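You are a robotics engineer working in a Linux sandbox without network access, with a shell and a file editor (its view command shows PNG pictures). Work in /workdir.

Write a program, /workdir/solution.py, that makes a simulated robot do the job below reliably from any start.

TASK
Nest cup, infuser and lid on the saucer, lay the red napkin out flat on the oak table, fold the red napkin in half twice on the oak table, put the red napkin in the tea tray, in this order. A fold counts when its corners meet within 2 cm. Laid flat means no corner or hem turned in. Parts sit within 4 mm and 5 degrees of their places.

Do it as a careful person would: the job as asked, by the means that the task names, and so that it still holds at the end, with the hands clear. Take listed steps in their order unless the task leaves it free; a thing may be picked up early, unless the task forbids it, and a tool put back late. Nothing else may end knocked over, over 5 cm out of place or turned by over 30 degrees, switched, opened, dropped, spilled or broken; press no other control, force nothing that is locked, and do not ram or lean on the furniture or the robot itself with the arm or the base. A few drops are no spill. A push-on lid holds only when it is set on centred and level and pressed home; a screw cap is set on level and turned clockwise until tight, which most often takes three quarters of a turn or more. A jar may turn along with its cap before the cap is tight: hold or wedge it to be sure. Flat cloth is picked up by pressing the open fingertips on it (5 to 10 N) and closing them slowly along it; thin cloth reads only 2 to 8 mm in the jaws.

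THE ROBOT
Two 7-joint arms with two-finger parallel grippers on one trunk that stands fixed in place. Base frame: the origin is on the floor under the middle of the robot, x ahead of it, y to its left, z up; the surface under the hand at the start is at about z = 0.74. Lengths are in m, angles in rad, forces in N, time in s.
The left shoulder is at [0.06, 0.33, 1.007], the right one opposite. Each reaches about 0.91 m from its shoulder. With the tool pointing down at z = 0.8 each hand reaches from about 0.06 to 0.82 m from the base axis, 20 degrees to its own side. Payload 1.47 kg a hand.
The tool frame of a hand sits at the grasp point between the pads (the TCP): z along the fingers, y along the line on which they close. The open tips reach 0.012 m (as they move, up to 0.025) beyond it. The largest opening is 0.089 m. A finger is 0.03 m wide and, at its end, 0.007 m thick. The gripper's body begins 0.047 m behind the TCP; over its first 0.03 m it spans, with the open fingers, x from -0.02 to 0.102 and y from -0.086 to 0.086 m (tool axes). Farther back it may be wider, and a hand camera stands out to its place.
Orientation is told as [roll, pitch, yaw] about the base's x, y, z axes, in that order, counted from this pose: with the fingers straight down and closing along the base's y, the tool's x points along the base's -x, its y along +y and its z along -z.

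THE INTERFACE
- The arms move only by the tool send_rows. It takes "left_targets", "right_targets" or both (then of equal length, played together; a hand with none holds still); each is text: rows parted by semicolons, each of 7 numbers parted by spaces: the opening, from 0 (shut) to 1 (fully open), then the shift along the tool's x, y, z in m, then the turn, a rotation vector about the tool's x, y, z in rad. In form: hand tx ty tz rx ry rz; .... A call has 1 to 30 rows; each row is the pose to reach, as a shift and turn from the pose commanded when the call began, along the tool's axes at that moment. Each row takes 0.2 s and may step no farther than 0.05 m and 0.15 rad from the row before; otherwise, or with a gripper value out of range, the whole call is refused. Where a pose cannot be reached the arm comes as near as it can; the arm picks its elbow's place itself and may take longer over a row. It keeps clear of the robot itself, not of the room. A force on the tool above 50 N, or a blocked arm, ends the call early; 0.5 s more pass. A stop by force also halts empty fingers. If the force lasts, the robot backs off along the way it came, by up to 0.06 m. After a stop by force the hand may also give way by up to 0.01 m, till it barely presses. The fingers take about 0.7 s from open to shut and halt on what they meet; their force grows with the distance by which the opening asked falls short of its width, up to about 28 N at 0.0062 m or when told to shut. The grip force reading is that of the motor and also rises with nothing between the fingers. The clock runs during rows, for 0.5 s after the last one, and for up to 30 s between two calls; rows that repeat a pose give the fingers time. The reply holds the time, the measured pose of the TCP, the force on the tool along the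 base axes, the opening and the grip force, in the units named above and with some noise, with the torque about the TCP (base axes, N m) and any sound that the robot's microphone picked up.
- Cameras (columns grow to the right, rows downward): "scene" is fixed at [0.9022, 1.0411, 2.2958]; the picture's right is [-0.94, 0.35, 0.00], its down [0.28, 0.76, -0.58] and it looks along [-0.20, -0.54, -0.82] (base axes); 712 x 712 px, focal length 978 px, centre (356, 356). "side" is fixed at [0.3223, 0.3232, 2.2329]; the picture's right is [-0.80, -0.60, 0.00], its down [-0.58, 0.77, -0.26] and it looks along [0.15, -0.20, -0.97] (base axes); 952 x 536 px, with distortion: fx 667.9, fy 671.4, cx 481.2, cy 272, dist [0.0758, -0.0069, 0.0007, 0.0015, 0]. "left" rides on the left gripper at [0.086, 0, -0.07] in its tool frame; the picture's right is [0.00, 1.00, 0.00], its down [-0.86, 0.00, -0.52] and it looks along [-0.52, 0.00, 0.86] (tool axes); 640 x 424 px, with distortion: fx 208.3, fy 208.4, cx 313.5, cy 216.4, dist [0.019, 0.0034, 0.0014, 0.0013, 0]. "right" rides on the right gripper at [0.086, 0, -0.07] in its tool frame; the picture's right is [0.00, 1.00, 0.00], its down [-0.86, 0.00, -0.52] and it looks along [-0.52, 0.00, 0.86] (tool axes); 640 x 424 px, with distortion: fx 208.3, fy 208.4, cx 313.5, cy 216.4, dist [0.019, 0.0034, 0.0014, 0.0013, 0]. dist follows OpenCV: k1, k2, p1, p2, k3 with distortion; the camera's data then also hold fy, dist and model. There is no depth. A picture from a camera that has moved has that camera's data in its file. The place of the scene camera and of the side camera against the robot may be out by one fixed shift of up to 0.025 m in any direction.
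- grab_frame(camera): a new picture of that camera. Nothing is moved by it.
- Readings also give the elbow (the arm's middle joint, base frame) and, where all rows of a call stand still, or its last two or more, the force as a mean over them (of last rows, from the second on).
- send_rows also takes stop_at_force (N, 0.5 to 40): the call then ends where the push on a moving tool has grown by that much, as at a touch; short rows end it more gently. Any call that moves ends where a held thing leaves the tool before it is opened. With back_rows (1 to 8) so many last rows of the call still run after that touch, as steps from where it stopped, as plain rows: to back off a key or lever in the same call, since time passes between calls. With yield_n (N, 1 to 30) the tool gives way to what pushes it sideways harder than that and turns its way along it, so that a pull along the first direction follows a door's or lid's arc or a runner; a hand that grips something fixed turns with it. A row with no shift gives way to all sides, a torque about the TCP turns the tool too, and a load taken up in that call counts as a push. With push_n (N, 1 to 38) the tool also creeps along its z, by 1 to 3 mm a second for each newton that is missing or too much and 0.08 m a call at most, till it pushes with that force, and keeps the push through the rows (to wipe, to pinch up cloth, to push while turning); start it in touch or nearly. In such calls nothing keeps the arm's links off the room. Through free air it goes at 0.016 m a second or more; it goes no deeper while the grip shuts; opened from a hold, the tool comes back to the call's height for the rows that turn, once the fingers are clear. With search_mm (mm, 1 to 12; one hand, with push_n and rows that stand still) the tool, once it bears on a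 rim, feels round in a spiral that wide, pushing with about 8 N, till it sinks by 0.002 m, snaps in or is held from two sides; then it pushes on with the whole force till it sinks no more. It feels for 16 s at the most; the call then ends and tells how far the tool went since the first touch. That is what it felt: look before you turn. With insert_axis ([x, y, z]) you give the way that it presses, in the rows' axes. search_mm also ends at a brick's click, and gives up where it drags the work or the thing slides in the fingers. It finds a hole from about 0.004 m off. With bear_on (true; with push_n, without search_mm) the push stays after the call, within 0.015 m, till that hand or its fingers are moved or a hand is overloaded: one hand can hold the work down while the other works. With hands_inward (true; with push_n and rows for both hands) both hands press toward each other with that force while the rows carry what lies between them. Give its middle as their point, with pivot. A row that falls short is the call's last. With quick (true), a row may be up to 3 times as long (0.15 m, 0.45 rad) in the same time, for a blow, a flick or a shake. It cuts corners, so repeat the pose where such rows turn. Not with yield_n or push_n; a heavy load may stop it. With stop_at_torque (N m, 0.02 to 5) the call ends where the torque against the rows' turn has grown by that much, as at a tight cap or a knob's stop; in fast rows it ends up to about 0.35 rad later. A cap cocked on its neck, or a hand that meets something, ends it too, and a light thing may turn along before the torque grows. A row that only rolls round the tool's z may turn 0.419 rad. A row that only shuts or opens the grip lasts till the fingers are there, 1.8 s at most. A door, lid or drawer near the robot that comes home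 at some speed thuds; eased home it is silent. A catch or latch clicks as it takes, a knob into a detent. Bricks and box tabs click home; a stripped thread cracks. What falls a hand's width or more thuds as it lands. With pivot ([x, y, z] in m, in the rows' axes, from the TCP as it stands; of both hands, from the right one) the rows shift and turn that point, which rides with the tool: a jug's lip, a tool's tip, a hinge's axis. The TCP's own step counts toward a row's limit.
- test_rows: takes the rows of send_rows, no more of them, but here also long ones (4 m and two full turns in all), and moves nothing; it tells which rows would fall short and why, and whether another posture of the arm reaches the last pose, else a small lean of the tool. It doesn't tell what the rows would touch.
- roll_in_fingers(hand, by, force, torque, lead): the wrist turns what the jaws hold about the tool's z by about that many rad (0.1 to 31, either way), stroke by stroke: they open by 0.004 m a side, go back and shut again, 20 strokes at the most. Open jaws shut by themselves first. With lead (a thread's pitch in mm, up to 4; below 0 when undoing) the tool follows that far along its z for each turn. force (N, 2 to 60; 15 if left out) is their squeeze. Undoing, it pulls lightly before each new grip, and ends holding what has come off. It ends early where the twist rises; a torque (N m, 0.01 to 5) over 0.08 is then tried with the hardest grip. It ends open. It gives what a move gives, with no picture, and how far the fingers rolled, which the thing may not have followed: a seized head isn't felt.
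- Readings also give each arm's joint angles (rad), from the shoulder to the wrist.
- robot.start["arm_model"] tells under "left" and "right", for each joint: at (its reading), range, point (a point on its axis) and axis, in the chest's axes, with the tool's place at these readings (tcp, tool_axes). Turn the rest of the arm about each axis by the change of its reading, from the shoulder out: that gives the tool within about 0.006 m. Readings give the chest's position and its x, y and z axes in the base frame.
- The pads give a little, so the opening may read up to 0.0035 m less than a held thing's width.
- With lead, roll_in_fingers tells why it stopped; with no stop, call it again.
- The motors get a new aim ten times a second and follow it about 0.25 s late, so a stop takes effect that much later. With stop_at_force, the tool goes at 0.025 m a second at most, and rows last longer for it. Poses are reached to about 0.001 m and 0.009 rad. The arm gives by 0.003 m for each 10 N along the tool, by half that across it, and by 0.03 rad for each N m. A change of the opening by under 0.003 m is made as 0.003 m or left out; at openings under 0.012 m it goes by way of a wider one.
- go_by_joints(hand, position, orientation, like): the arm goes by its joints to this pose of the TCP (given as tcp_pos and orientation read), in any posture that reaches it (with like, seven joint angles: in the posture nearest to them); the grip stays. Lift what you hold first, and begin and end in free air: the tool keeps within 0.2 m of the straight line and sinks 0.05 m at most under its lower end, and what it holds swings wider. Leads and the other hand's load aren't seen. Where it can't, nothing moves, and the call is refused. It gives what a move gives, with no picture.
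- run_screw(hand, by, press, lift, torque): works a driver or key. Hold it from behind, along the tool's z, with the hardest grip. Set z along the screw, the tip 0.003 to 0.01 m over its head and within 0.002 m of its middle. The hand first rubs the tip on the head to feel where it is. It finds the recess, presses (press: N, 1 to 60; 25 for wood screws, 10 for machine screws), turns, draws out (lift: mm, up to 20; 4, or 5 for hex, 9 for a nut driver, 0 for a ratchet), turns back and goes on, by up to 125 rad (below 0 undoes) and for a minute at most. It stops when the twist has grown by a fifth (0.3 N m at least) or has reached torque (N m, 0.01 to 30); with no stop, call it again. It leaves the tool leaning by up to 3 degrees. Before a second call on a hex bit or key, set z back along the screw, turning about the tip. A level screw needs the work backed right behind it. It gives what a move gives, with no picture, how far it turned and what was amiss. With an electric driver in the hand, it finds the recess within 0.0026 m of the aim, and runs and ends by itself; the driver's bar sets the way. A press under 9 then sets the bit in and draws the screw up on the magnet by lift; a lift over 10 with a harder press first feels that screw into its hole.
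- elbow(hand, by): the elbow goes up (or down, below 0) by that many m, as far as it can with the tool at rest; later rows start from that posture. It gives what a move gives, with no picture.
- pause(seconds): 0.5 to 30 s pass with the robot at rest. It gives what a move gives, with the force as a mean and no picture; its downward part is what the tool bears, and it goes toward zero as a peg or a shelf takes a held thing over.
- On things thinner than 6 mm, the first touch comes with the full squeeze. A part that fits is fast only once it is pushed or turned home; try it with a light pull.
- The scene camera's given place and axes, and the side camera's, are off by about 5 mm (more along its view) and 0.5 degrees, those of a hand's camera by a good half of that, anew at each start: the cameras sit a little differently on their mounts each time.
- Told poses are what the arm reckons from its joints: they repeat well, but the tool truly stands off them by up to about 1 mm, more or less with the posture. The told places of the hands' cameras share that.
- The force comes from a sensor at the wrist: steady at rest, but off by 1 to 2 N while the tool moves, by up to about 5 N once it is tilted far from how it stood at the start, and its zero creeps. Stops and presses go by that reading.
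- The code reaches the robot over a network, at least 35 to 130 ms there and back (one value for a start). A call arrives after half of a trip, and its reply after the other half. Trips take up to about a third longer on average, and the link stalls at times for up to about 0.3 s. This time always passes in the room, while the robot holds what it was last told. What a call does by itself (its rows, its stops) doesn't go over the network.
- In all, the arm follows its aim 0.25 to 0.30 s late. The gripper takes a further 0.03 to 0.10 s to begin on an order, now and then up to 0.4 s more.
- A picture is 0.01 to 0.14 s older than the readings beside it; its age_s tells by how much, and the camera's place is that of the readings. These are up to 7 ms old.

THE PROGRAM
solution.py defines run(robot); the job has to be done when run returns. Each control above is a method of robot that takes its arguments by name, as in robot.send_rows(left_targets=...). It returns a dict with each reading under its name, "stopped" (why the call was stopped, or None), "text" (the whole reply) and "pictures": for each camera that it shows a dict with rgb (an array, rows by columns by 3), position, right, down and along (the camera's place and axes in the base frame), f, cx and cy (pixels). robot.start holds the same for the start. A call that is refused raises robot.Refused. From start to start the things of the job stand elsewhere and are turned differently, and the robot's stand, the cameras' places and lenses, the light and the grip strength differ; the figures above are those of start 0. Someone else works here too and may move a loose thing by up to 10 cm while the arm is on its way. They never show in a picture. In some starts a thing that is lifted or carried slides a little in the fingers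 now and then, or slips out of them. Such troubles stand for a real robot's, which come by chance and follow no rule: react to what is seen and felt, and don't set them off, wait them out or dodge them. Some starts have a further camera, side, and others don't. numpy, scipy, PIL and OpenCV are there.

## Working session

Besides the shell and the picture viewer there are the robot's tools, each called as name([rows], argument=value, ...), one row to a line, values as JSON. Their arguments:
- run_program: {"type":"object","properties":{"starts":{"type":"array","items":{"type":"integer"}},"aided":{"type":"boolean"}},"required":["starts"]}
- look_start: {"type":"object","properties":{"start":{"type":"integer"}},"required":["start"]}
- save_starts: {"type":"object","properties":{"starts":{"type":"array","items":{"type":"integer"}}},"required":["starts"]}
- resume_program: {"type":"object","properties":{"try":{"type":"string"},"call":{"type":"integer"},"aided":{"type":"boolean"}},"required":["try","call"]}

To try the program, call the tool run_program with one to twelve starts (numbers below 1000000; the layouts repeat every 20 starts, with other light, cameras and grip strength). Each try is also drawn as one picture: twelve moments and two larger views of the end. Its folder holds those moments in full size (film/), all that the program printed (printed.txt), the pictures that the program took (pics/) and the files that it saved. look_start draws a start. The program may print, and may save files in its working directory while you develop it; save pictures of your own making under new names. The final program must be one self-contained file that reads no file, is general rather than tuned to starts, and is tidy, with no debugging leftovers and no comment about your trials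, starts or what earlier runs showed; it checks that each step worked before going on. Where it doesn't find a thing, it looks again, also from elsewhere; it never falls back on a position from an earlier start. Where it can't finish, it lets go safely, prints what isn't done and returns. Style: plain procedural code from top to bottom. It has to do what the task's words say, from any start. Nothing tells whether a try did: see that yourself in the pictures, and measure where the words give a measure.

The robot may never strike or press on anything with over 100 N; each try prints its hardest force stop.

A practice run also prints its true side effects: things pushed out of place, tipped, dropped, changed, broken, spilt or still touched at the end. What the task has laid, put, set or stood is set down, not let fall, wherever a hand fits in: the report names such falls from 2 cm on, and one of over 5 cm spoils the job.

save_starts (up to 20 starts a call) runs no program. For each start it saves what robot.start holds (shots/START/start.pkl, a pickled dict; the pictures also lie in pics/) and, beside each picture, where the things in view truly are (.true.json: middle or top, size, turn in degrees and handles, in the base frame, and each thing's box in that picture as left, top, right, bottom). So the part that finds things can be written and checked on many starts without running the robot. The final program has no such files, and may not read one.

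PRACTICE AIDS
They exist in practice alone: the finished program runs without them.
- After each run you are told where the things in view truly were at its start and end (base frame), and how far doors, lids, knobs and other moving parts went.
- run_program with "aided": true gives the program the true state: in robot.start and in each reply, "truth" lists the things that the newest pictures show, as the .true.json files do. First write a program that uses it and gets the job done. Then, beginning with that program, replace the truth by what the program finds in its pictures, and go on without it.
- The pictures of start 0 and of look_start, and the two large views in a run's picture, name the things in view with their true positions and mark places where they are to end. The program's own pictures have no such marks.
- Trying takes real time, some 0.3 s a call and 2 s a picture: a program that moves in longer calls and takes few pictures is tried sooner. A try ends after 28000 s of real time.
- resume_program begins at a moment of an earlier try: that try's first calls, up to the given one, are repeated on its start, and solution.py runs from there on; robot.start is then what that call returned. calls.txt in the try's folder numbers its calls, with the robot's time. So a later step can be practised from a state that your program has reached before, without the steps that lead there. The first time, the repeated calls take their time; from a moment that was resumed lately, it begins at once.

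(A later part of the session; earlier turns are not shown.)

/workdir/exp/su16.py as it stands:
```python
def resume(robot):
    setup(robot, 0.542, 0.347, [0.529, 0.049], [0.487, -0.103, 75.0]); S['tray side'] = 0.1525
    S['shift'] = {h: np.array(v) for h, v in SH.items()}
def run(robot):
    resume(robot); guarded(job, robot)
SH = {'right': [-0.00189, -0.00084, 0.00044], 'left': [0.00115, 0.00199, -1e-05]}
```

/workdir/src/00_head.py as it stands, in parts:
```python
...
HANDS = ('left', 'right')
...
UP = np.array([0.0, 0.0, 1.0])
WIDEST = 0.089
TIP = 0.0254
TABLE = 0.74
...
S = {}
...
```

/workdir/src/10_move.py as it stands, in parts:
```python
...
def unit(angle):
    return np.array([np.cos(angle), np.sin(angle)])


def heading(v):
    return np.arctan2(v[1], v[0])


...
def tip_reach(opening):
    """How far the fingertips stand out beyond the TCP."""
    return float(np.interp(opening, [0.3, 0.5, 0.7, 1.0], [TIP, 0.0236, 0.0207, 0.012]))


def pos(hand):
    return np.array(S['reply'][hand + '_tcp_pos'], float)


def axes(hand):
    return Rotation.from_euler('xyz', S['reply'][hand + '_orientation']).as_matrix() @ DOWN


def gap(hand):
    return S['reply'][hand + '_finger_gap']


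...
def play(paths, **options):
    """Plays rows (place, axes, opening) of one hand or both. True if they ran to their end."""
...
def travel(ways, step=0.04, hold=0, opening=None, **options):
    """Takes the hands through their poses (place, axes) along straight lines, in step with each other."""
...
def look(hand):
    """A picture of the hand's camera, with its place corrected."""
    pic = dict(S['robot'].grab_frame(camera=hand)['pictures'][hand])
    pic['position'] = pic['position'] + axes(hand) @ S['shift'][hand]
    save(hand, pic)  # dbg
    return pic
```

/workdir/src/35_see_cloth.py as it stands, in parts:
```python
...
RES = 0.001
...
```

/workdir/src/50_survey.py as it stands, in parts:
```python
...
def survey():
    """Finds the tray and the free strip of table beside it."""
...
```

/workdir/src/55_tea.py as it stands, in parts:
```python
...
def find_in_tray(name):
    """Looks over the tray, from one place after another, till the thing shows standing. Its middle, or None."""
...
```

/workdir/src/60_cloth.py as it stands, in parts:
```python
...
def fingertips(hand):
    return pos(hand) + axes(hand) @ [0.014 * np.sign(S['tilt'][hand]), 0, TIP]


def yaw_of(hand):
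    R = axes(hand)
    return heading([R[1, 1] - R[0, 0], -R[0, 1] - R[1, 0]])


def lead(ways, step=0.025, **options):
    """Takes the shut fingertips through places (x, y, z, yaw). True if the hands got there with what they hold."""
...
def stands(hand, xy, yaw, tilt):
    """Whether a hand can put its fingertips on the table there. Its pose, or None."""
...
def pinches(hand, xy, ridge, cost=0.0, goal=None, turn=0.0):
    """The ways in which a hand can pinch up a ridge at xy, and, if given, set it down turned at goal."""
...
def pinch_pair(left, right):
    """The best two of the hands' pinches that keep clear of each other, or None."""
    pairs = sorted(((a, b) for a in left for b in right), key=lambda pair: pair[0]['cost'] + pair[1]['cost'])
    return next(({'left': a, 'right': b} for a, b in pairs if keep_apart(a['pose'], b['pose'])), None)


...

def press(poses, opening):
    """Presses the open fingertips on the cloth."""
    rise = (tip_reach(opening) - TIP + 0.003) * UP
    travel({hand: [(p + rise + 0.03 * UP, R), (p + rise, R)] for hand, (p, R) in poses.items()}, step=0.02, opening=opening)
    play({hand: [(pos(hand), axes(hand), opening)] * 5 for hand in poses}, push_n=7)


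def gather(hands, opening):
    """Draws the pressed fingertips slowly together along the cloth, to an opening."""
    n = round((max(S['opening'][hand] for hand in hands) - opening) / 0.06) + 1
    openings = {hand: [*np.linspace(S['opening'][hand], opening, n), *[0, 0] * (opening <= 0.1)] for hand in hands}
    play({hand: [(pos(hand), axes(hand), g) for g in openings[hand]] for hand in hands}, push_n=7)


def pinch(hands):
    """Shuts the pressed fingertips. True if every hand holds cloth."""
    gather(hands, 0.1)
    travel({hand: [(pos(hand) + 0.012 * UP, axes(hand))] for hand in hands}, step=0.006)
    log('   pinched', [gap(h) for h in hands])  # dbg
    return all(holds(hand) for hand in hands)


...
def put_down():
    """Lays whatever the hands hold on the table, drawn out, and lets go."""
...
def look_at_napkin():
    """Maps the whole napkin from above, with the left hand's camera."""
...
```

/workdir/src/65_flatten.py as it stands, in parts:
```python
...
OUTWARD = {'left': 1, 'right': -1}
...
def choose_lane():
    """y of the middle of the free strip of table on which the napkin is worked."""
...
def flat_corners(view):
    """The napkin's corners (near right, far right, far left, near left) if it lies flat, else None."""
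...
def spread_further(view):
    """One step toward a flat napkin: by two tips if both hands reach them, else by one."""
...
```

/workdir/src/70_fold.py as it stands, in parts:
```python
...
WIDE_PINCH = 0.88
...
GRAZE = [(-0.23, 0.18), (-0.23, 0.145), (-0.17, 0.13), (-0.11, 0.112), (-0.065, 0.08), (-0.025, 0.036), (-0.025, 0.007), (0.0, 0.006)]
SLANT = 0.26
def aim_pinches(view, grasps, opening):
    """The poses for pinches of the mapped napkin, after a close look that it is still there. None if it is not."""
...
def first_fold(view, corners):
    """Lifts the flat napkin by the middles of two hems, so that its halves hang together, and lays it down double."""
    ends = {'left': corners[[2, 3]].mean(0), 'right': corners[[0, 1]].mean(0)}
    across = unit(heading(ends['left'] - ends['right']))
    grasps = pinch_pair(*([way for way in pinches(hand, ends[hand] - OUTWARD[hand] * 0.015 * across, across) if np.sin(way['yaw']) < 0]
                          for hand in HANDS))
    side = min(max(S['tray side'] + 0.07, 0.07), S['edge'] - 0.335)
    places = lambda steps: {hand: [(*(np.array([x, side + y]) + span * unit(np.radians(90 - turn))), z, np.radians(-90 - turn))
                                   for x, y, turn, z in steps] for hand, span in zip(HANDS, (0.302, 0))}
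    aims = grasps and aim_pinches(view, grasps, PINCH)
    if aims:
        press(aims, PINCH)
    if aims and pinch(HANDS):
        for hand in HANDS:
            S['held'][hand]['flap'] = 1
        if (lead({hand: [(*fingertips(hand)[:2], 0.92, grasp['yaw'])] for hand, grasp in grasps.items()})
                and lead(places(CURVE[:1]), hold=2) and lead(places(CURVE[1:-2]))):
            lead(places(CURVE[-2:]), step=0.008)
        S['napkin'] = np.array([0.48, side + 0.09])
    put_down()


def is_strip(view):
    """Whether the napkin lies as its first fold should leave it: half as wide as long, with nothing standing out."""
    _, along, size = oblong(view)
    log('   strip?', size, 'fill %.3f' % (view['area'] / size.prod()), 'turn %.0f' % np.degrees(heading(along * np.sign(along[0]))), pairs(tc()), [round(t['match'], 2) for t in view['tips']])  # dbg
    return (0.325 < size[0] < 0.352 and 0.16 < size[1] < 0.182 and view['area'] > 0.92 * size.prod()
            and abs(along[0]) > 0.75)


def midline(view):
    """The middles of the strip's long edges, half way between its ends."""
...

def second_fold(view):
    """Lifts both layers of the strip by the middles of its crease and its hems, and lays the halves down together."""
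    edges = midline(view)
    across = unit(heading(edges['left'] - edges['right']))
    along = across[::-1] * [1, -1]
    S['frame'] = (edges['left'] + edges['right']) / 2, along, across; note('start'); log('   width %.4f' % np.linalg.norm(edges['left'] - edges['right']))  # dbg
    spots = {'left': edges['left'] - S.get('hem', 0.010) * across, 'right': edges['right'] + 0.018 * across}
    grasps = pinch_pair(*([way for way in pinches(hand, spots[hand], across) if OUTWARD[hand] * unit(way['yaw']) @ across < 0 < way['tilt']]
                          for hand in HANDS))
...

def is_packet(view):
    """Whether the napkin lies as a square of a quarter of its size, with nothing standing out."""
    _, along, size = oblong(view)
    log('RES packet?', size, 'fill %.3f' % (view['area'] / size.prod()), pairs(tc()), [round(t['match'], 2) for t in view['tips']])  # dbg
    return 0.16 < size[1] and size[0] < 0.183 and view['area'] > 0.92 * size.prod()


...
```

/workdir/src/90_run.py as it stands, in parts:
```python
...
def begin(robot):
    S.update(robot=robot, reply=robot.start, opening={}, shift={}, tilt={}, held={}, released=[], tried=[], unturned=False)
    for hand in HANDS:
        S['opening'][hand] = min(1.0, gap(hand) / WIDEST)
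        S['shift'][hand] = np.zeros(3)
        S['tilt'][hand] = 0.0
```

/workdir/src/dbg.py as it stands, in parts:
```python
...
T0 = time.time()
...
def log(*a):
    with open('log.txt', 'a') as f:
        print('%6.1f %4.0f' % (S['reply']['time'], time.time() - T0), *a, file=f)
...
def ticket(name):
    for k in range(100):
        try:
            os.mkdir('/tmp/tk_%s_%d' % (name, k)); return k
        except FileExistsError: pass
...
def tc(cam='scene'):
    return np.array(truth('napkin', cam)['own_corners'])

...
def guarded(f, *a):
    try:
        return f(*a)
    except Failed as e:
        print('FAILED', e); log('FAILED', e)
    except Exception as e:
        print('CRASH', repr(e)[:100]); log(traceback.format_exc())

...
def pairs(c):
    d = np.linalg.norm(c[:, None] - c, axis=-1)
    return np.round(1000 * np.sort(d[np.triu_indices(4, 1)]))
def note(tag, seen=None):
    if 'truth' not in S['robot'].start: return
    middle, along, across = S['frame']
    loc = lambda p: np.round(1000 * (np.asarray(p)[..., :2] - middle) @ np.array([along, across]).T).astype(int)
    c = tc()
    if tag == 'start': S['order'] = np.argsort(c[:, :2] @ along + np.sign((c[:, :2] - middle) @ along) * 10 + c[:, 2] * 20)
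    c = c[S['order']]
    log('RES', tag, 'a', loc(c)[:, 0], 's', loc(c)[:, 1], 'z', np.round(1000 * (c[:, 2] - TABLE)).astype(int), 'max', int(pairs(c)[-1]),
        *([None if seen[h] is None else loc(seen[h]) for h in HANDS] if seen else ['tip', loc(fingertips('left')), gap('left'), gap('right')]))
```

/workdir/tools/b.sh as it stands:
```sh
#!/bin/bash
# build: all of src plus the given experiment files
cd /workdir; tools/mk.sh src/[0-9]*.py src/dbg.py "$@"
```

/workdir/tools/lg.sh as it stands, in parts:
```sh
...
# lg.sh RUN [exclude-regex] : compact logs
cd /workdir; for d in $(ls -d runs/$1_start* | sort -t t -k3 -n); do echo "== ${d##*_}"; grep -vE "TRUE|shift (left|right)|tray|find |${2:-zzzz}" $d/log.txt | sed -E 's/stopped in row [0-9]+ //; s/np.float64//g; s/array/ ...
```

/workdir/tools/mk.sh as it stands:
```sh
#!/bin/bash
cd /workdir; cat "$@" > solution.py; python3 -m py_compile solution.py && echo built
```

```bash
cd /workdir && cat tools/mont.py tools/vs.py; python3 tools/mont.py view/m.png 4 420 $(for s in 2 4 5 6; do ls runs/156_start$s/v*.jpg | tail -1; done) $(for s in 2 4 5 6; do ls runs/156_start$s/pics/*left.png | tail -1; done)
```

```text
import sys,cv2,numpy as np
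# mont.py out cols width files...
out=sys.argv[1]; cols=int(sys.argv[2]); W=int(sys.argv[3]); fs=sys.argv[4:]
ims=[]
for f in fs:
    im=cv2.imread(f); h=int(im.shape[0]*W/im.shape[1]); im=cv2.resize(im,(W,h),interpolation=cv2.INTER_AREA if W<im.shape[1] else cv2.INTER_CUBIC)
    t='/'.join(f.split('/')[-3::2]).replace('.png','')
    cv2.putText(im,t,(4,14),0,0.45,(0,0,0),3);cv2.putText(im,t,(4,14),0,0.45,(255,255,255),1)
    ims.append(im)
rows=[]
for i in range(0,len(ims),cols):
    l=ims[i:i+cols]; H=max(x.shape[0] for x in l)
    l=[np.pad(x,((0,H-x.shape[0]),(0,0),(0,0))) for x in l]
    while len(l)<cols: l.append(l[0]*0)
    rows.append(np.hstack(l))
cv2.imwrite(out,np.vstack(rows))
# sheet of the napkin views of a run: vs.py RUN size cols [first [starts...]]
import sys,glob,cv2,numpy as np
run,size,cols=sys.argv[1],int(sys.argv[2]),int(sys.argv[3]); first=int(sys.argv[4]) if len(sys.argv)>4 else 0
ds=sorted(glob.glob('/workdir/runs/%s_start*'%run),key=lambda d:int(d.split('start')[-1]))
if len(sys.argv)>5: ds=[d for d in ds if d.split('start')[-1] in sys.argv[5:]]
rows=[]
for d in ds:
    fs=sorted(glob.glob(d+'/v*.jpg'))[first:]
    if len(ds)>1: fs=fs[:cols]
    ims=[cv2.resize(cv2.imread(f),(size,size),interpolation=cv2.INTER_AREA) for f in fs]
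    if not ims: continue
    cv2.putText(ims[0],d.split('/')[-1],(2,12),0,0.45,(255,255,255),1)
    while len(ims)%cols: ims.append(ims[0]*0)
    rows+=[np.hstack(ims[i:i+cols]) for i in range(0,len(ims),cols)]
cv2.imwrite('/workdir/view/m.png',np.vstack(rows))
```

View /workdir/view/m.png

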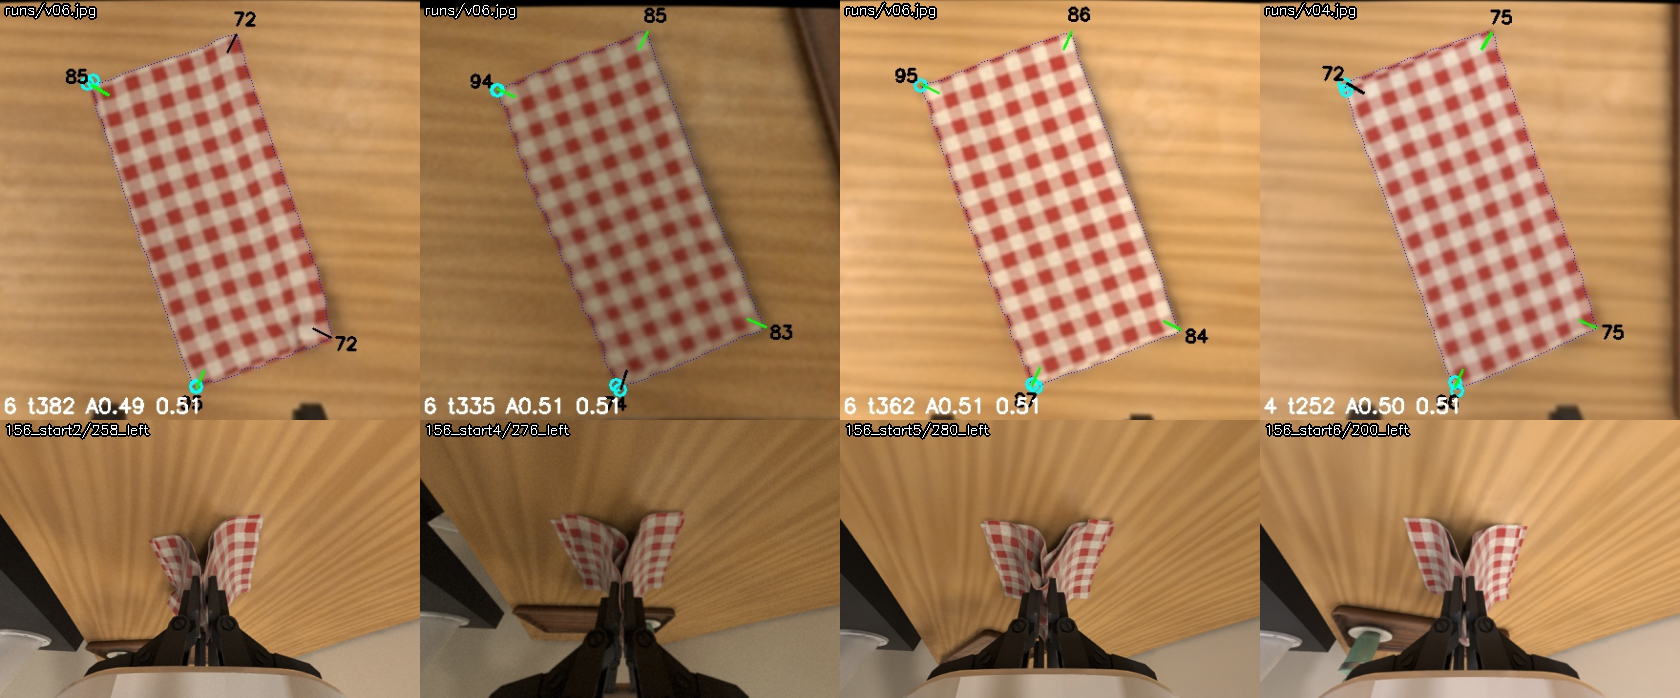

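```bash
cd /workdir && for r in $(seq 132 149); do d=$(ls -d runs/${r}_start* 2>/dev/null); [ -f $d/log.txt ] && { echo "== $r $(grep -h '^CASES' $d/solution.py | cut -c1-150)"; grep RES $d/log.txt | grep -v 'RES start' | sed -E 's/ +/ /g' | cut -d' ' -f5- | cut -c1-130; }; done 2>/dev/null | head -90
```

```text
== 132 
clamp a [-144 -139 128 146] s [38 34 28 19] z [ 1 10 2 1] max 290 tip [-7 61] 0.0008 0.0031
end a [-129 -128 151 169] s [53 49 60 57] z [1 6 2 1] max 298 tip [-18 168] 0.0359 0.0832
== 133 CASES = [(0.93, -0.0045, 0.017), (0.93, 0.0045, 0.017), (0.85, -0.0045, 0.04), (0.7, -0.0045, 0.017)]
0.93 -4 17 a [-163 -160 151 155] s [49 44 50 47] z [ 1 10 1 1] max 318 tip [ 0 155] 0.0889 0.0039
up a [-125 -123 113 119] s [42 38 49 46] z [1 9 1 1] max 244 tip [ 0 155] 0.0889 0.0039
== 134 CASES = [(0.93, -0.0045, 0.017), (0.93, 0.0045, 0.017), (0.85, -0.0045, 0.04), (0.7, -0.0045, 0.017)]
0.93 4 17 a [-155 -152 163 166] s [46 40 48 46] z [ 1 10 1 1] max 321 tip [ 0 156] 0.0889 0.0036
up a [-108 -107 126 130] s [54 49 44 41] z [1 9 2 1] max 239 tip [ 0 156] 0.0889 0.0036
== 135 CASES = [(0.93, -0.0045, 0.017), (0.93, 0.0045, 0.017), (0.85, -0.0045, 0.04), (0.7, -0.0045, 0.017)]
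== 136 CASES = [(0.93, -0.0045, 0.017), (0.93, 0.0045, 0.017), (0.85, -0.0045, 0.04), (0.7, -0.0045, 0.017)]
0.70 -4 17 a [-157 -155 160 165] s [59 53 62 60] z [ 1 10 1 1] max 321 tip [ -1 156] 0.0889 0.0036
up a [-132 -133 143 148] s [44 40 44 42] z [1 5 1 1] max 280 tip [ -1 156] 0.0889 0.0036
== 137 
clamp a [-145 -144 116 121] s [43 38 55 53] z [1 7 2 1] max 267 tip [-3 60] 0.0023 0.0052
hang a [206 193 280 278] s [13 15 69 59] z [-14 -5 15 1] max 104 tip [260 64] 0.0023 0.0052
end a [329 332 402 367] s [-38 -30 37 21] z [1 4 1 2] max 105 tip [513 12] 0.0608 0.0603
== 138 
clamp a [-149 -147 120 127] s [42 36 60 57] z [1 9 2 1] max 276 tip [-2 59] 0.0029 0.0036
hang a [250 221 275 269] s [40 33 80 77] z [ 1 5 15 5] max 72 tip [260 63] 0.0029 0.0036
end a [332 338 385 367] s [-13 -15 31 26] z [ 1 11 1 4] max 69 tip [516 11] 0.0601 0.0608
== 139 CASES = [(0.88, 7), (0.88, 3), (0.45, 7)]
0.88 7 a [-129 -128 132 135] s [83 77 80 79] z [ 1 10 1 1] max 264 tip [ 1 67] 0.0036 0.0029
up a [-111 -112 110 114] s [82 77 84 83] z [1 9 2 1] max 226 tip [ 0 66] 0.0036 0.0029
open a [-111 -111 107 110] s [82 77 83 82] z [1 9 1 1] max 222 tip [ 0 66] 0.0221 0.0029
shut a [-101 -101 96 100] s [78 72 79 78] z [1 9 2 1] max 201 tip [ 0 66] 0.0036 0.0031
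== 140 CASES = [(0.88, 7), (0.88, 3), (0.45, 7)]
0.88 3 a [-133 -126 131 146] s [79 78 78 71] z [ 1 11 2 1] max 279 tip [ 0 66] 0.0029 0.0031
up a [-114 -107 113 129] s [82 79 81 74] z [ 1 11 2 1] max 243 tip [ 0 66] 0.0029 0.0031
open a [-112 -105 111 125] s [81 79 79 72] z [ 1 11 2 1] max 237 tip [ 0 67] 0.0221 0.0031
shut a [-102 -96 100 114] s [78 75 75 69] z [ 1 10 2 1] max 217 tip [ 0 66] 0.0029 0.0031
== 141 CASES = [(0.88, 7), (0.88, 3), (0.45, 7)]
0.45 7 a [-150 -149 144 151] s [78 73 87 87] z [1 9 1 1] max 300 tip [ 0 65] 0.0023 0.0021
up a [-133 -131 123 133] s [82 77 88 89] z [1 9 2 1] max 266 tip [ 0 65] 0.0023 0.0021
open a [-128 -126 117 127] s [77 73 87 88] z [1 9 2 1] max 256 tip [-1 65] 0.0221 0.0021
shut a [-125 -123 111 123] s [70 65 82 83] z [ 1 10 2 1] max 248 tip [-1 65] 0.0021 0.0021
== 142 
pinch a [-134 -127 130 144] s [78 74 78 72] z [ 1 12 2 1] max 278 tip [-1 63] 0.0029 0.0031
hang a [271 258 287 283] s [82 81 92 94] z [12 18 38 26] max 37 tip [260 66] 0.0029 0.0031
down a [388 387 437 409] s [38 36 56 51] z [1 9 1 3] max 54 tip [487 14] 0.0029 0.0031
end a [392 391 441 413] s [39 37 57 51] z [1 8 1 3] max 55 tip [518 17] 0.0608 0.0603
== 143 
pinch a [-146 -138 127 140] s [73 73 80 75] z [1 9 2 1] max 286 tip [-6 65] 0.0031 0.0036
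hang a [257 252 281 263] s [66 77 76 67] z [ 1 16 10 1] max 29 tip [261 66] 0.0029 0.0036
down a [334 352 363 337] s [ 8 22 26 8] z [ 1 11 1 1] max 34 tip [485 14] 0.0031 0.0036
end a [334 351 362 336] s [ 2 18 21 3] z [ 1 12 1 1] max 34 tip [514 14] 0.0603 0.0601
== 144 CASES = [(0.063, 0.2, 11), (0.071, 0.2, 7), (0.076, 0.2, 7), (0.067, 0.15, 7), (0.071, 0.2, 11), (0.069, 0.06, 9)]
0.063 0.20 11 a [-130 -129 130 148] s [82 77 73 61] z [1 9 2 1] max 279 tip [ 0 62] 0.0031 0.0029
== 145 CASES = [(0.063, 0.2, 11), (0.071, 0.2, 7), (0.076, 0.2, 7), (0.067, 0.15, 7), (0.071, 0.2, 11), (0.069, 0.06, 9)]
0.071 0.20 7 a [-136 -136 135 143] s [77 73 79 75] z [ 1 10 2 1] max 279 tip [ 0 71] 0.0117 0.0031
== 146 CASES = [(0.063, 0.2, 11), (0.071, 0.2, 7), (0.076, 0.2, 7), (0.067, 0.15, 7), (0.071, 0.2, 11), (0.069, 0.06, 9)]
0.076 0.20 7 a [-132 -132 129 139] s [81 76 83 79] z [1 9 2 1] max 271 tip [ 0 76] 0.0031 0.0031
== 147 CASES = [(0.063, 0.2, 11), (0.071, 0.2, 7), (0.076, 0.2, 7), (0.067, 0.15, 7), (0.071, 0.2, 11), (0.069, 0.06, 9)]
0.067 0.15 7 a [-133 -131 131 139] s [79 76 79 76] z [1 9 1 1] max 272 tip [ 0 67] 0.0031 0.0029
== 148 CASES = [(0.063, 0.2, 11), (0.071, 0.2, 7), (0.076, 0.2, 7), (0.067, 0.15, 7), (0.071, 0.2, 11), (0.069, 0.06, 9)]
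0.071 0.20 11 a [-136 -136 139 154] s [78 73 58 46] z [ 1 10 2 1] max 292 tip [ 0 71] 0.0127 0.0029
== 149 CASES = [(0.063, 0.2, 11), (0.071, 0.2, 7), (0.076, 0.2, 7), (0.067, 0.15, 7), (0.071, 0.2, 11), (0.069, 0.06, 9)]
0.069 0.06 9 a [-130 -128 133 144] s [83 78 63 56] z [ 1 10 2 1] max 275 tip [-1 68] 0.0029 0.0029
```

```bash
cd /workdir && cat > exp/m6.py <<'EOF'
def load(h):
    r = S['reply']; R = axes(h)
    return R.T @ np.array(r[h + '_wrist_force']), R.T @ np.array(r[h + '_ft_torque'])
def job(robot):
    op = 0.8; push = 7
    middle, along, across = S['frame'] = np.array([0.4933, 0.3019]), np.array([0.969, 0.2471]), np.array([-0.2471, 0.969])
    spots = {'right': middle - 0.068 * across + [0, -0.001], 'left': middle + 0.073 * across}
    yaws = {h: heading(-OUTWARD[h] * across) for h in HANDS}; S['tilt'] = {'right': 0.2, 'left': 0.2}
    poses = {h: stands(h, spots[h], yaws[h], S['tilt'][h]) for h in HANDS}
    travel({'left': [(poses['left'][0] + 0.08 * UP, poses['left'][1])]}, opening=op)
    rise = (tip_reach(op) - TIP + 0.003) * UP
    travel({hand: [(p + rise + 0.03 * UP, R), (p + rise, R)] for hand, (p, R) in poses.items()}, step=0.02, opening=op, hold=3)
    zero = {h: load(h) for h in HANDS}
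    roll = lambda h: Rotation.from_matrix(poses[h][1].T @ axes(h)).as_rotvec()
    def rep(tag):
        for h in HANDS:
            f, t = (a - b for a, b in zip(load(h), zero[h]))
            log('RES', tag, h, 'f', f.round(1), 't', t.round(3), 'cop %.3f' % (t[0] / f[2]), 'rot', roll(h).round(4))
    log('RES', zero, [roll(h) for h in HANDS])
    play({hand: [(pos(hand), axes(hand), op)] * 5 for hand in poses}, push_n=push); rep('press')
    for d in (0, 0.01, 0.01, -0.02, -0.01, -0.01, 0.02):
        play({hand: [(pos(hand), axes(hand) @ Rotation.from_rotvec([d, 0, 0]).as_matrix(), op)] * 4 for hand in poses}, push_n=push); rep(d)
    for g in (0.7, 0.55, 0.4, 0.25):
        play({hand: [(pos(hand), axes(hand), x) for x in (g + 0.05, g, g)] for hand in poses}, push_n=push); rep('g%.2f' % g)
    print(S['reply']['text'])
EOF
tools/b.sh exp/m6.py exp/su16.py
```

```text
built
```

resume_program(try="131_start16", call=132, aided=true)

```text
start 16: the program ran to its end; ended at 237 s after 14 calls; force stops 0; side effects: napkin is still touched; picture: runs/157_start16/film.png
truly, at the start (base frame, m): green cup middle [0.439, -0.069, 0.783], turned 75.0 degrees; steel infuser middle [0.545, -0.098, 0.777], turned 75.0 degrees; green lid middle [0.466, -0.18, 0.761], turned 75.0 degrees; red napkin middle [0.625, 0.385, 0.756], its own corners [[0.659, 0.438, 0.74], [0.722, 0.393, 0.747], [0.698, 0.253, 0.741], [0.494, 0.433, 0.741]], 34% lying open; oak table top [0.624, -0.085, 0.74], turned 90.0 degrees; tea tray top [0.487, -0.103, 0.746], turned -105.0 degrees; tea tray middle [0.487, -0.103, 0.751], turned -105.0 degrees; saucer middle [0.529, 0.049, 0.752], turned 75.0 degrees
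truly, at the end (base frame, m): green cup middle [0.439, -0.069, 0.783], turned 75.0 degrees; steel infuser middle [0.545, -0.098, 0.777], turned 75.0 degrees; green lid middle [0.466, -0.18, 0.761], turned 75.0 degrees; red napkin middle [0.495, 0.303, 0.744], its own corners [[0.619, 0.412, 0.741], [0.338, 0.347, 0.741], [0.339, 0.342, 0.749], [0.614, 0.412, 0.741]], 44% lying open; oak table top [0.624, -0.085, 0.74], turned 90.0 degrees; tea tray top [0.487, -0.103, 0.746], turned -105.0 degrees; saucer middle [0.529, 0.049, 0.752], turned 75.0 degrees; tea tray middle [0.487, -0.103, 0.751], turned -105.0 degrees
time: 236.8
left_tcp_pos: [0.4789, 0.365, 0.7689]
left_orientation: [0.012, -0.195, -1.328]
left_wrist_force: [1.4, 0.0, 5.4]
left_mean force: [0.85, -0.04, 6.96]
left_ft_torque: [0.04, -0.05, -0.02]
left_finger_gap: 0.0216
left_gripper_force: 1.1
left_joint angles: [-0.463, 0.225, 0.318, 2.454, 0.281, 0.459, 1.41]
left_elbow: [0.1702, 0.3658, 1.2811]
right_tcp_pos: [0.5099, 0.2452, 0.7685]
right_orientation: [-0.002, -0.204, 1.822]
right_wrist_force: [-0.3, 0.5, 7.6]
right_mean force: [-0.3, 0.44, 7.89]
right_ft_torque: [-0.11, -0.07, -0.01]
right_finger_gap: 0.0216
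right_gripper_force: 0.5
right_joint angles: [0.82, 1.108, 0.084, 0.942, 0.112, 0.977, 2.115]
right_elbow: [0.2518, -0.118, 1.091]
left joints allow a turn about the tool's z of: [5.411, -1.745]
right joints allow a turn about the tool's z of: [1.047, -5.585]
chest position: [-0.0002, -0.0001, 1.0073]
chest axes: [[1.0, 0.0, 0.0002], [0.0, 1.0, 0.0001], [-0.0002, -0.0001, 1.0]]
```

```bash
cd /workdir; d=$(ls -d runs/* | tail -1); grep RES $d/log.txt | sed -E 's/np.float64//g; s/array//g; s/ +/ /g; s/[()]//g' | cut -d' ' -f5- | cut -c1-200
```

```text
{'left': [ 0.1341, -0.0492, -0.4354], [-0.0447, -0.0316, -0.001 ], 'right': [-0.3929, 0.1196, -0.2266], [0.0326, 0.039 , 0.0037]} [[ 0.0028, -0.001 , 0.0038], [-0.0023, 0.001 , -0.0015]]
press left f [-2.3 -1. -7.3] t [ 0.093 0.107 -0.028] cop -0.013 rot [-0.007 0.01 -0.0001]
press right f [-0.2 0.8 -6.8] t [-0.128 0.082 -0.005] cop 0.019 rot [-0.0003 -0.001 -0.0015]
0 left f [-2.3 -0.8 -5.9] t [ 0.05 0.075 -0.02 ] cop -0.009 rot [-0.009 0.008 -0.0001]
0 right f [-0.2 0.8 -6.7] t [-0.137 0.079 -0.003] cop 0.020 rot [-0.0003 -0.001 -0.0015]
0.01 left f [-1. 0. -7.2] t [-0.08 0.133 0.035] cop 0.011 rot [0.0008 0.008 0.0038]
0.01 right f [-0.6 0.9 -6.7] t [-0.29 0.09 0.036] cop 0.043 rot [ 0.0059 0.005 -0.0054]
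0.01 left f [-1.9 1.3 -6.5] t [-0.133 0.087 0.077] cop 0.021 rot [0.0046 0.006 0.0028]
0.01 right f [-1.9 -0.3 -5.5] t [-0.122 0.051 0.033] cop 0.022 rot [ 0.0187 -0.001 -0.0015]
-0.02 left f [-0.7 0.3 -7.2] t [0.066 0.078 0.007] cop -0.009 rot [-0.0041 0.01 0.0048]
-0.02 right f [-0.6 0. -6.3] t [-0.016 0.09 -0.018] cop 0.003 rot [0.0091 0.001 0.0005]
-0.01 left f [-0.6 -0.6 -6.7] t [ 0.182 0.066 -0.005] cop -0.027 rot [-0.0092 0.008 0.0039]
-0.01 right f [-1. -1. -6.5] t [ 0.034 0.051 -0.027] cop -0.005 rot [0.0023 0.003 0.0014]
-0.01 left f [-1. -0.6 -6.5] t [ 0.214 0.085 -0.031] cop -0.033 rot [-0.0176 0.0049 0.0068]
-0.01 right f [-0.9 -0.9 -6.8] t [ 0.18 0.089 -0.036] cop -0.027 rot [-0.0113 -0.002 -0.0015]
0.02 left f [-0.4 0.2 -7.4] t [0.089 0.041 0.023] cop -0.012 rot [-0.0064 0.003 0.0028]
0.02 right f [-0.7 0.2 -6.8] t [-0.069 0.065 0.003] cop 0.010 rot [ 0.0035 0.004 -0.0025]
g0.70 left f [-1.5 1.3 -6.3] t [-0.068 0.053 0.044] cop 0.011 rot [-0.0082 0.004 0.0038]
g0.70 right f [-1.7 -0.1 -6.8] t [-0.174 0.048 0.035] cop 0.026 rot [ 0.0027 -0.001 -0.0015]
g0.55 left f [-1.5 1.7 -6. ] t [-0.027 0.053 0.036] cop 0.005 rot [-0.0088 0.004 0.0058]
g0.55 right f [-2. -0. -7.9] t [-0.153 0.084 0.031] cop 0.019 rot [ 0.0027 -0.001 -0.0015]
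g0.40 left f [-2. 1. -6.6] t [0.013 0.085 0.018] cop -0.002 rot [-0.011 0.005 0.0048]
g0.40 right f [-1.9 -0.5 -6.5] t [-0.072 0.043 0.014] cop 0.011 rot [ 0.0027 -0.001 -0.0015]
g0.25 left f [-1.5 1.5 -4.8] t [-0.008 0.058 0.032] cop 0.002 rot [-0.0106 0.005 0.0068]
g0.25 right f [-1.7 0. -7.1] t [ 0.009 0.085 -0.002] cop -0.001 rot [ 0.0017 -0.004 -0.0015]
```

```bash
cd /workdir && python3 - <<'EOF'
p='src/60_cloth.py'; s=open(p).read()
old=s[s.index("def press(poses"):s.index("def gather")]
new='''def press(poses, opening):
    """Presses the open fingertips on the cloth, and rolls the hands till both fingers bear the same."""
    rise = (tip_reach(opening) - TIP + 0.003) * UP
    travel({hand: [(p + rise + 0.03 * UP, R), (p + rise, R)] for hand, (p, R) in poses.items()}, step=0.02, opening=opening)
    torques = lambda: np.array([axes(hand)[:, 0] @ S['reply'][hand + '_ft_torque'] for hand in poses])
    free, uneven = torques(), np.zeros(len(poses))
    give = 0.025 + 0.00005 / (opening * WIDEST / 2 + 0.0035) ** 2
    for rows in (5, 3, 3, 3):
        play({hand: [(pos(hand), axes(hand) @ Rotation.from_rotvec([give * torque, 0, 0]).as_matrix(), opening)] * rows
              for hand, torque in zip(poses, uneven)}, push_n=7)
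        uneven = torques() - free
        log('   uneven', uneven.round(2))  # dbg
        if np.abs(uneven).max() < 0.045:
            break


'''
s=s.replace(old,new); open(p,'w').write(s)
p='src/70_fold.py'; s=open(p).read()
old=s[s.index("def second_fold(view):"):s.index("def is_packet")]
new='''def pinch_midline(view):
    """Pinches both layers of the strip at the middles of its crease and its hems. True if the hands hold them evenly."""
    edges = midline(view)
    across = unit(heading(edges['left'] - edges['right']))
    S['frame'] = (edges['left'] + edges['right']) / 2, across[::-1] * [1, -1], across; note('start')  # dbg
    spots = {'left': edges['left'] - S.get('hem', 0.007) * across, 'right': edges['right'] + 0.018 * across}
    grasps = pinch_pair(*([way for way in pinches(hand, spots[hand], across) if OUTWARD[hand] * unit(way['yaw']) @ across < 0 < way['tilt']]
                          for hand in HANDS))
    aims = grasps and aim_pinches(view, grasps, WIDE_PINCH)
    if not aims:
        return False
    kind = S.get('kind', 'stagger')
    if kind == 'stagger':
        press({'right': aims['right']}, WIDE_PINCH)
        gather(['right'], 0.6)
        press({'left': aims['left']}, 0.78)
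    else:
        press(aims, kind)
    held = pinch(HANDS)
    note('pinch'); look('left'); look('right')  # dbg
    return held and gap('left') < 0.0055


def second_fold(view):
    """Lifts the strip by its midline, so that its halves hang together, and lays them down."""
    if pinch_midline(view):
        between = (fingertips('left') - fingertips('right'))[:2]
        end = np.array([0.50, max(S['tray side'] + 0.07, 0.05)])
        places = lambda steps: {hand: [(*(end + [ahead, 0] + span * unit(SLANT + np.pi / 2)), TABLE + z, SLANT - OUTWARD[hand] * np.pi / 2)
                                       for ahead, z in steps] for hand, span in zip(HANDS, (np.linalg.norm(between) + 0.001, 0))}
        if lead({hand: [(*fingertips(hand)[:2], TABLE + 0.18, yaw_of(hand))] for hand in HANDS}, step=0.02):
            S['held'] = {hand: {'opening': 0.6, 'flap': S.get('flap2', 1.3) * np.sign(axes(hand)[0, 1])} for hand in HANDS}
            S['tilt'] = {hand: 0.05 for hand in HANDS}
            if lead(places(GRAZE[:2]), hold=2):
                S['frame'] = end, unit(SLANT), unit(SLANT + np.pi / 2); note('hang'); look('left')  # dbg
                if lead(places(GRAZE[2:-2]), step=0.02):
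                    lead(places(GRAZE[-2:]), step=0.008)
                    note('down')  # dbg
            S['napkin'] = end + [-0.07, 0.06]
    put_down()
    note('end')  # dbg


'''
s=s.replace(old,new)
s=s.replace("    ends = {'left': corners[[2, 3]].mean(0)","    mark_top()  # dbg\n    ends = {'left': corners[[2, 3]].mean(0)")
open(p,'w').write(s)
p='src/dbg.py'; s=open(p).read()
s=s.replace("""    if tag == 'start': S['order'] = np.argsort(c[:, :2] @ along + np.sign((c[:, :2] - middle) @ along) * 10 + c[:, 2] * 20)
""","""    if tag == 'start' and 'top' in S:
        T, B = (k[np.argsort(c[k, :2] @ along)] for k in (S['top'][:2], S['top'][2:])); S['order'] = [B[0], T[0], T[1], B[1]]
    elif tag == 'start' or 'order' not in S: S['order'] = np.argsort(c[:, :2] @ along + np.sign((c[:, :2] - middle) @ along) * 10 + c[:, 2] * 20)
""")
s+='''def mark_top():
    if 'truth' in S['robot'].start: S['top'] = np.argsort(tc()[:, 0])
'''
open(p,'w').write(s)
EOF
cat > exp/w2.py <<'EOF'
CASES = [('stagger', 0.007), (0.88, 0.007), ('stagger', 0.003), (0.88, 0.003), (0.72, 0.005)]
def job(robot):
    begin(robot)
    k = ticket('w2a')
    survey()
    S['stack'] = find_in_tray('saucer')
    choose_lane()
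    log('lane', S['lane'], S['tray side'], S['edge'], S['stack'], S['tray'], np.degrees(heading(S['tray way'])), S['shift'])
    folds = trials = 0
    for _ in range(30):
        if time.time() - T0 > (1300 if folds else 700): return print('timeout')
        view = look_at_napkin()
        corners = flat_corners(view)
        if folds == 2 and is_packet(view):
            return print('done', pairs(tc()))
        elif folds and is_strip(view):
            S['kind'], S['hem'] = CASES[(k + trials) % len(CASES)]; trials += 1; log('RES case', S['kind'], S['hem'])
            if trials < 4 and time.time() - T0 < 1000:
                pinch_midline(view); put_down()
            else:
                second_fold(view); folds = 2
        elif corners is not None:
            first_fold(view, corners); folds = 1
        else:
            spread_further(view); folds = 0
def run(robot):
    guarded(job, robot)
EOF
cat > tools/res.sh <<'EOF'
#!/bin/bash
# res.sh RUN [pattern]
cd /workdir; for d in $(ls -d runs/$1_start* | sort -t t -k3 -n); do echo "== ${d##*_}"; grep -E "${2:-RES|strip\?|Error|FAILED}" $d/log.txt | sed -E 's/np.float64//g; s/array//g; s/[()]//g; s/ +/ /g; s/\[ /[/g; s/RES //' | cut -d' ' -f4- | cut -c1-${3:-125}; done
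EOF
chmod +x tools/res.sh; tools/b.sh exp/w2.py
```

```text
built
```

run_program(starts=[6,4,2,5,16,9], aided=true)

```text
start 6: the program ran to its end; ended at 686 s after 500 calls; force stops 0; side effects: none; picture: runs/158_start6/film.png
truly, at the start (base frame, m): green cup middle [0.469, -0.238, 0.783], turned -180.0 degrees; steel infuser middle [0.469, -0.128, 0.777], turned -180.0 degrees; green lid middle [0.569, -0.182, 0.761], turned -180.0 degrees; red napkin middle [0.615, 0.418, 0.755], its own corners [[0.656, 0.47, 0.741], [0.716, 0.398, 0.743], [0.647, 0.308, 0.741], [0.493, 0.501, 0.741]], 33% lying open; oak table top [0.624, -0.035, 0.74], turned 90.0 degrees; tea tray top [0.489, -0.183, 0.746], turned 0.0 degrees
truly, at the end (base frame, m): green cup middle [0.469, -0.238, 0.783], turned -180.0 degrees; steel infuser middle [0.469, -0.128, 0.777], turned -180.0 degrees; green lid middle [0.569, -0.182, 0.761], turned -180.0 degrees; red napkin middle [0.453, 0.099, 0.744], its own corners [[0.357, 0.155, 0.741], [0.35, 0.156, 0.741], [0.351, 0.155, 0.745], [0.378, 0.163, 0.741]], 25% lying open; oak table top [0.624, -0.035, 0.74], turned 90.0 degrees; tea tray top [0.489, -0.183, 0.746], turned 0.0 degrees; tea tray middle [0.489, -0.183, 0.751], turned 0.0 degrees; saucer middle [0.331, -0.184, 0.752], turned -180.0 degrees
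done [ 4.  7.  7. 22. 28. 29.]

start 4: the program ran to its end; ended at 347 s after 180 calls; force stops 0; side effects: none; picture: runs/158_start4/film.png
truly, at the start (base frame, m): green cup middle [0.538, -0.135, 0.783], turned 17.0 degrees; steel infuser middle [0.571, -0.24, 0.777], turned 17.0 degrees; green lid middle [0.459, -0.218, 0.761], turned 17.0 degrees; red napkin middle [0.672, 0.414, 0.755], its own corners [[0.716, 0.432, 0.742], [0.757, 0.375, 0.741], [0.666, 0.261, 0.741], [0.569, 0.518, 0.741]], 36% lying open; oak table top [0.674, -0.085, 0.74], turned 90.0 degrees; tea tray top [0.535, -0.194, 0.746], turned -163.0 degrees; tea tray middle [0.535, -0.194, 0.751], turned -163.0 degrees; saucer middle [0.686, -0.146, 0.752], turned 17.0 degrees
truly, at the end (base frame, m): green cup middle [0.538, -0.135, 0.783], turned 17.0 degrees; steel infuser middle [0.571, -0.24, 0.777], turned 17.0 degrees; green lid middle [0.459, -0.218, 0.761], turned 17.0 degrees; red napkin middle [0.529, 0.239, 0.743], its own corners [[0.496, 0.072, 0.742], [0.503, 0.403, 0.743], [0.413, 0.403, 0.741], [0.441, 0.065, 0.741]], 57% lying open; oak table top [0.674, -0.085, 0.74], turned 90.0 degrees; tea tray top [0.535, -0.194, 0.746], turned -163.0 degrees; saucer middle [0.686, -0.146, 0.752], turned 17.0 degrees; tea tray middle [0.535, -0.194, 0.751], turned -163.0 degrees
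timeout

start 2: the program ran to its end; ended at 453 s after 252 calls; force stops 0; side effects: none; picture: runs/158_start2/film.png
truly, at the start (base frame, m): green cup middle [0.485, -0.415, 0.783], turned -157.0 degrees; steel infuser middle [0.441, -0.314, 0.777], turned -157.0 degrees; green lid middle [0.555, -0.325, 0.761], turned -157.0 degrees; red napkin middle [0.663, 0.242, 0.758], its own corners [[0.692, 0.284, 0.741], [0.76, 0.246, 0.742], [0.719, 0.116, 0.741], [0.548, 0.272, 0.745]], 32% lying open; oak table top [0.624, -0.235, 0.74], turned 90.0 degrees; tea tray top [0.481, -0.357, 0.746], turned 23.0 degrees; tea tray middle [0.481, -0.357, 0.751], turned 23.0 degrees; saucer middle [0.336, -0.42, 0.752], turned -157.0 degrees
truly, at the end (base frame, m): green cup middle [0.485, -0.415, 0.783], turned -157.0 degrees; steel infuser middle [0.441, -0.314, 0.777], turned -157.0 degrees; green lid middle [0.555, -0.325, 0.761], turned -157.0 degrees; red napkin middle [0.451, 0.102, 0.744], its own corners [[0.355, 0.143, 0.741], [0.349, 0.161, 0.741], [0.346, 0.162, 0.742], [0.375, 0.169, 0.741]], 26% lying open; oak table top [0.624, -0.235, 0.74], turned 90.0 degrees; tea tray top [0.481, -0.357, 0.746], turned 23.0 degrees; tea tray middle [0.481, -0.357, 0.751], turned 23.0 degrees; saucer middle [0.336, -0.42, 0.752], turned -157.0 degrees
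done [ 3. 19. 21. 27. 30. 33.]

start 5: the program ran to its end; ended at 425 s after 231 calls; force stops 0; side effects: none; picture: runs/158_start5/film.png
truly, at the start (base frame, m): green cup middle [0.491, -0.447, 0.783], turned -112.0 degrees; steel infuser middle [0.388, -0.406, 0.777], turned -112.0 degrees; green lid middle [0.476, -0.334, 0.761], turned -112.0 degrees; red napkin middle [0.604, 0.284, 0.757], its own corners [[0.628, 0.335, 0.741], [0.709, 0.296, 0.741], [0.653, 0.18, 0.741], [0.504, 0.36, 0.741]], 31% lying open; oak table top [0.624, -0.185, 0.74], turned 90.0 degrees; tea tray top [0.447, -0.408, 0.746], turned 68.0 degrees; tea tray middle [0.447, -0.408, 0.751], turned 68.0 degrees; saucer middle [0.389, -0.555, 0.752], turned -112.0 degrees
truly, at the end (base frame, m): green cup middle [0.491, -0.447, 0.783], turned -112.0 degrees; steel infuser middle [0.388, -0.406, 0.777], turned -112.0 degrees; green lid middle [0.476, -0.334, 0.761], turned -112.0 degrees; red napkin middle [0.518, 0.106, 0.742], its own corners [[0.456, 0.262, 0.744], [0.426, 0.282, 0.741], [0.408, -0.051, 0.741], [0.472, -0.07, 0.741]], 57% lying open; oak table top [0.624, -0.185, 0.74], turned 90.0 degrees; tea tray top [0.447, -0.408, 0.746], turned 68.0 degrees; tea tray middle [0.447, -0.408, 0.751], turned 68.0 degrees
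timeout

start 16: the program ran to its end; ended at 447 s after 259 calls; force stops 0; side effects: none; picture: runs/158_start16/film.png
truly, at the start (base frame, m): green cup middle [0.439, -0.069, 0.783], turned 75.0 degrees; steel infuser middle [0.545, -0.098, 0.777], turned 75.0 degrees; green lid middle [0.466, -0.18, 0.761], turned 75.0 degrees; red napkin middle [0.625, 0.385, 0.756], its own corners [[0.659, 0.438, 0.74], [0.722, 0.393, 0.747], [0.698, 0.253, 0.741], [0.494, 0.433, 0.741]], 34% lying open; oak table top [0.624, -0.085, 0.74], turned 90.0 degrees; tea tray top [0.487, -0.103, 0.746], turned -105.0 degrees; tea tray middle [0.487, -0.103, 0.751], turned -105.0 degrees; saucer middle [0.529, 0.049, 0.752], turned 75.0 degrees
truly, at the end (base frame, m): green cup middle [0.439, -0.069, 0.783], turned 75.0 degrees; steel infuser middle [0.545, -0.098, 0.777], turned 75.0 degrees; green lid middle [0.466, -0.18, 0.761], turned 75.0 degrees; red napkin middle [0.466, 0.324, 0.747], its own corners [[0.642, 0.354, 0.741], [0.392, 0.242, 0.742], [0.328, 0.435, 0.741], [0.637, 0.393, 0.742]], 46% lying open; oak table top [0.624, -0.085, 0.74], turned 90.0 degrees; tea tray top [0.487, -0.103, 0.746], turned -105.0 degrees; saucer middle [0.529, 0.049, 0.752], turned 75.0 degrees
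timeout

start 9: the program ran to its end; ended at 340 s after 168 calls; force stops 0; side effects: none; picture: runs/158_start9/film.png
truly, at the start (base frame, m): green cup middle [0.391, -0.37, 0.783], turned 107.0 degrees; steel infuser middle [0.496, -0.338, 0.777], turned 107.0 degrees; green lid middle [0.473, -0.449, 0.761], turned 107.0 degrees; red napkin middle [0.591, 0.357, 0.758], its own corners [[0.626, 0.384, 0.741], [0.653, 0.373, 0.761], [0.639, 0.243, 0.741], [0.491, 0.353, 0.741]], 29% lying open; oak table top [0.624, -0.135, 0.74], turned 90.0 degrees; tea tray top [0.449, -0.373, 0.746], turned -73.0 degrees; saucer middle [0.403, -0.222, 0.752], turned 107.0 degrees; tea tray middle [0.449, -0.373, 0.751], turned -73.0 degrees
truly, at the end (base frame, m): green cup middle [0.391, -0.37, 0.783], turned 107.0 degrees; steel infuser middle [0.496, -0.338, 0.777], turned 107.0 degrees; green lid middle [0.473, -0.449, 0.761], turned 107.0 degrees; red napkin middle [0.468, 0.136, 0.742], its own corners [[0.303, -0.029, 0.742], [0.308, 0.3, 0.741], [0.612, 0.301, 0.741], [0.582, -0.012, 0.741]], 91% lying open; oak table top [0.624, -0.135, 0.74], turned 90.0 degrees; tea tray top [0.449, -0.373, 0.746], turned -73.0 degrees; saucer middle [0.403, -0.222, 0.752], turned 107.0 degrees; tea tray middle [0.449, -0.373, 0.751], turned -73.0 degrees
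timeout
```

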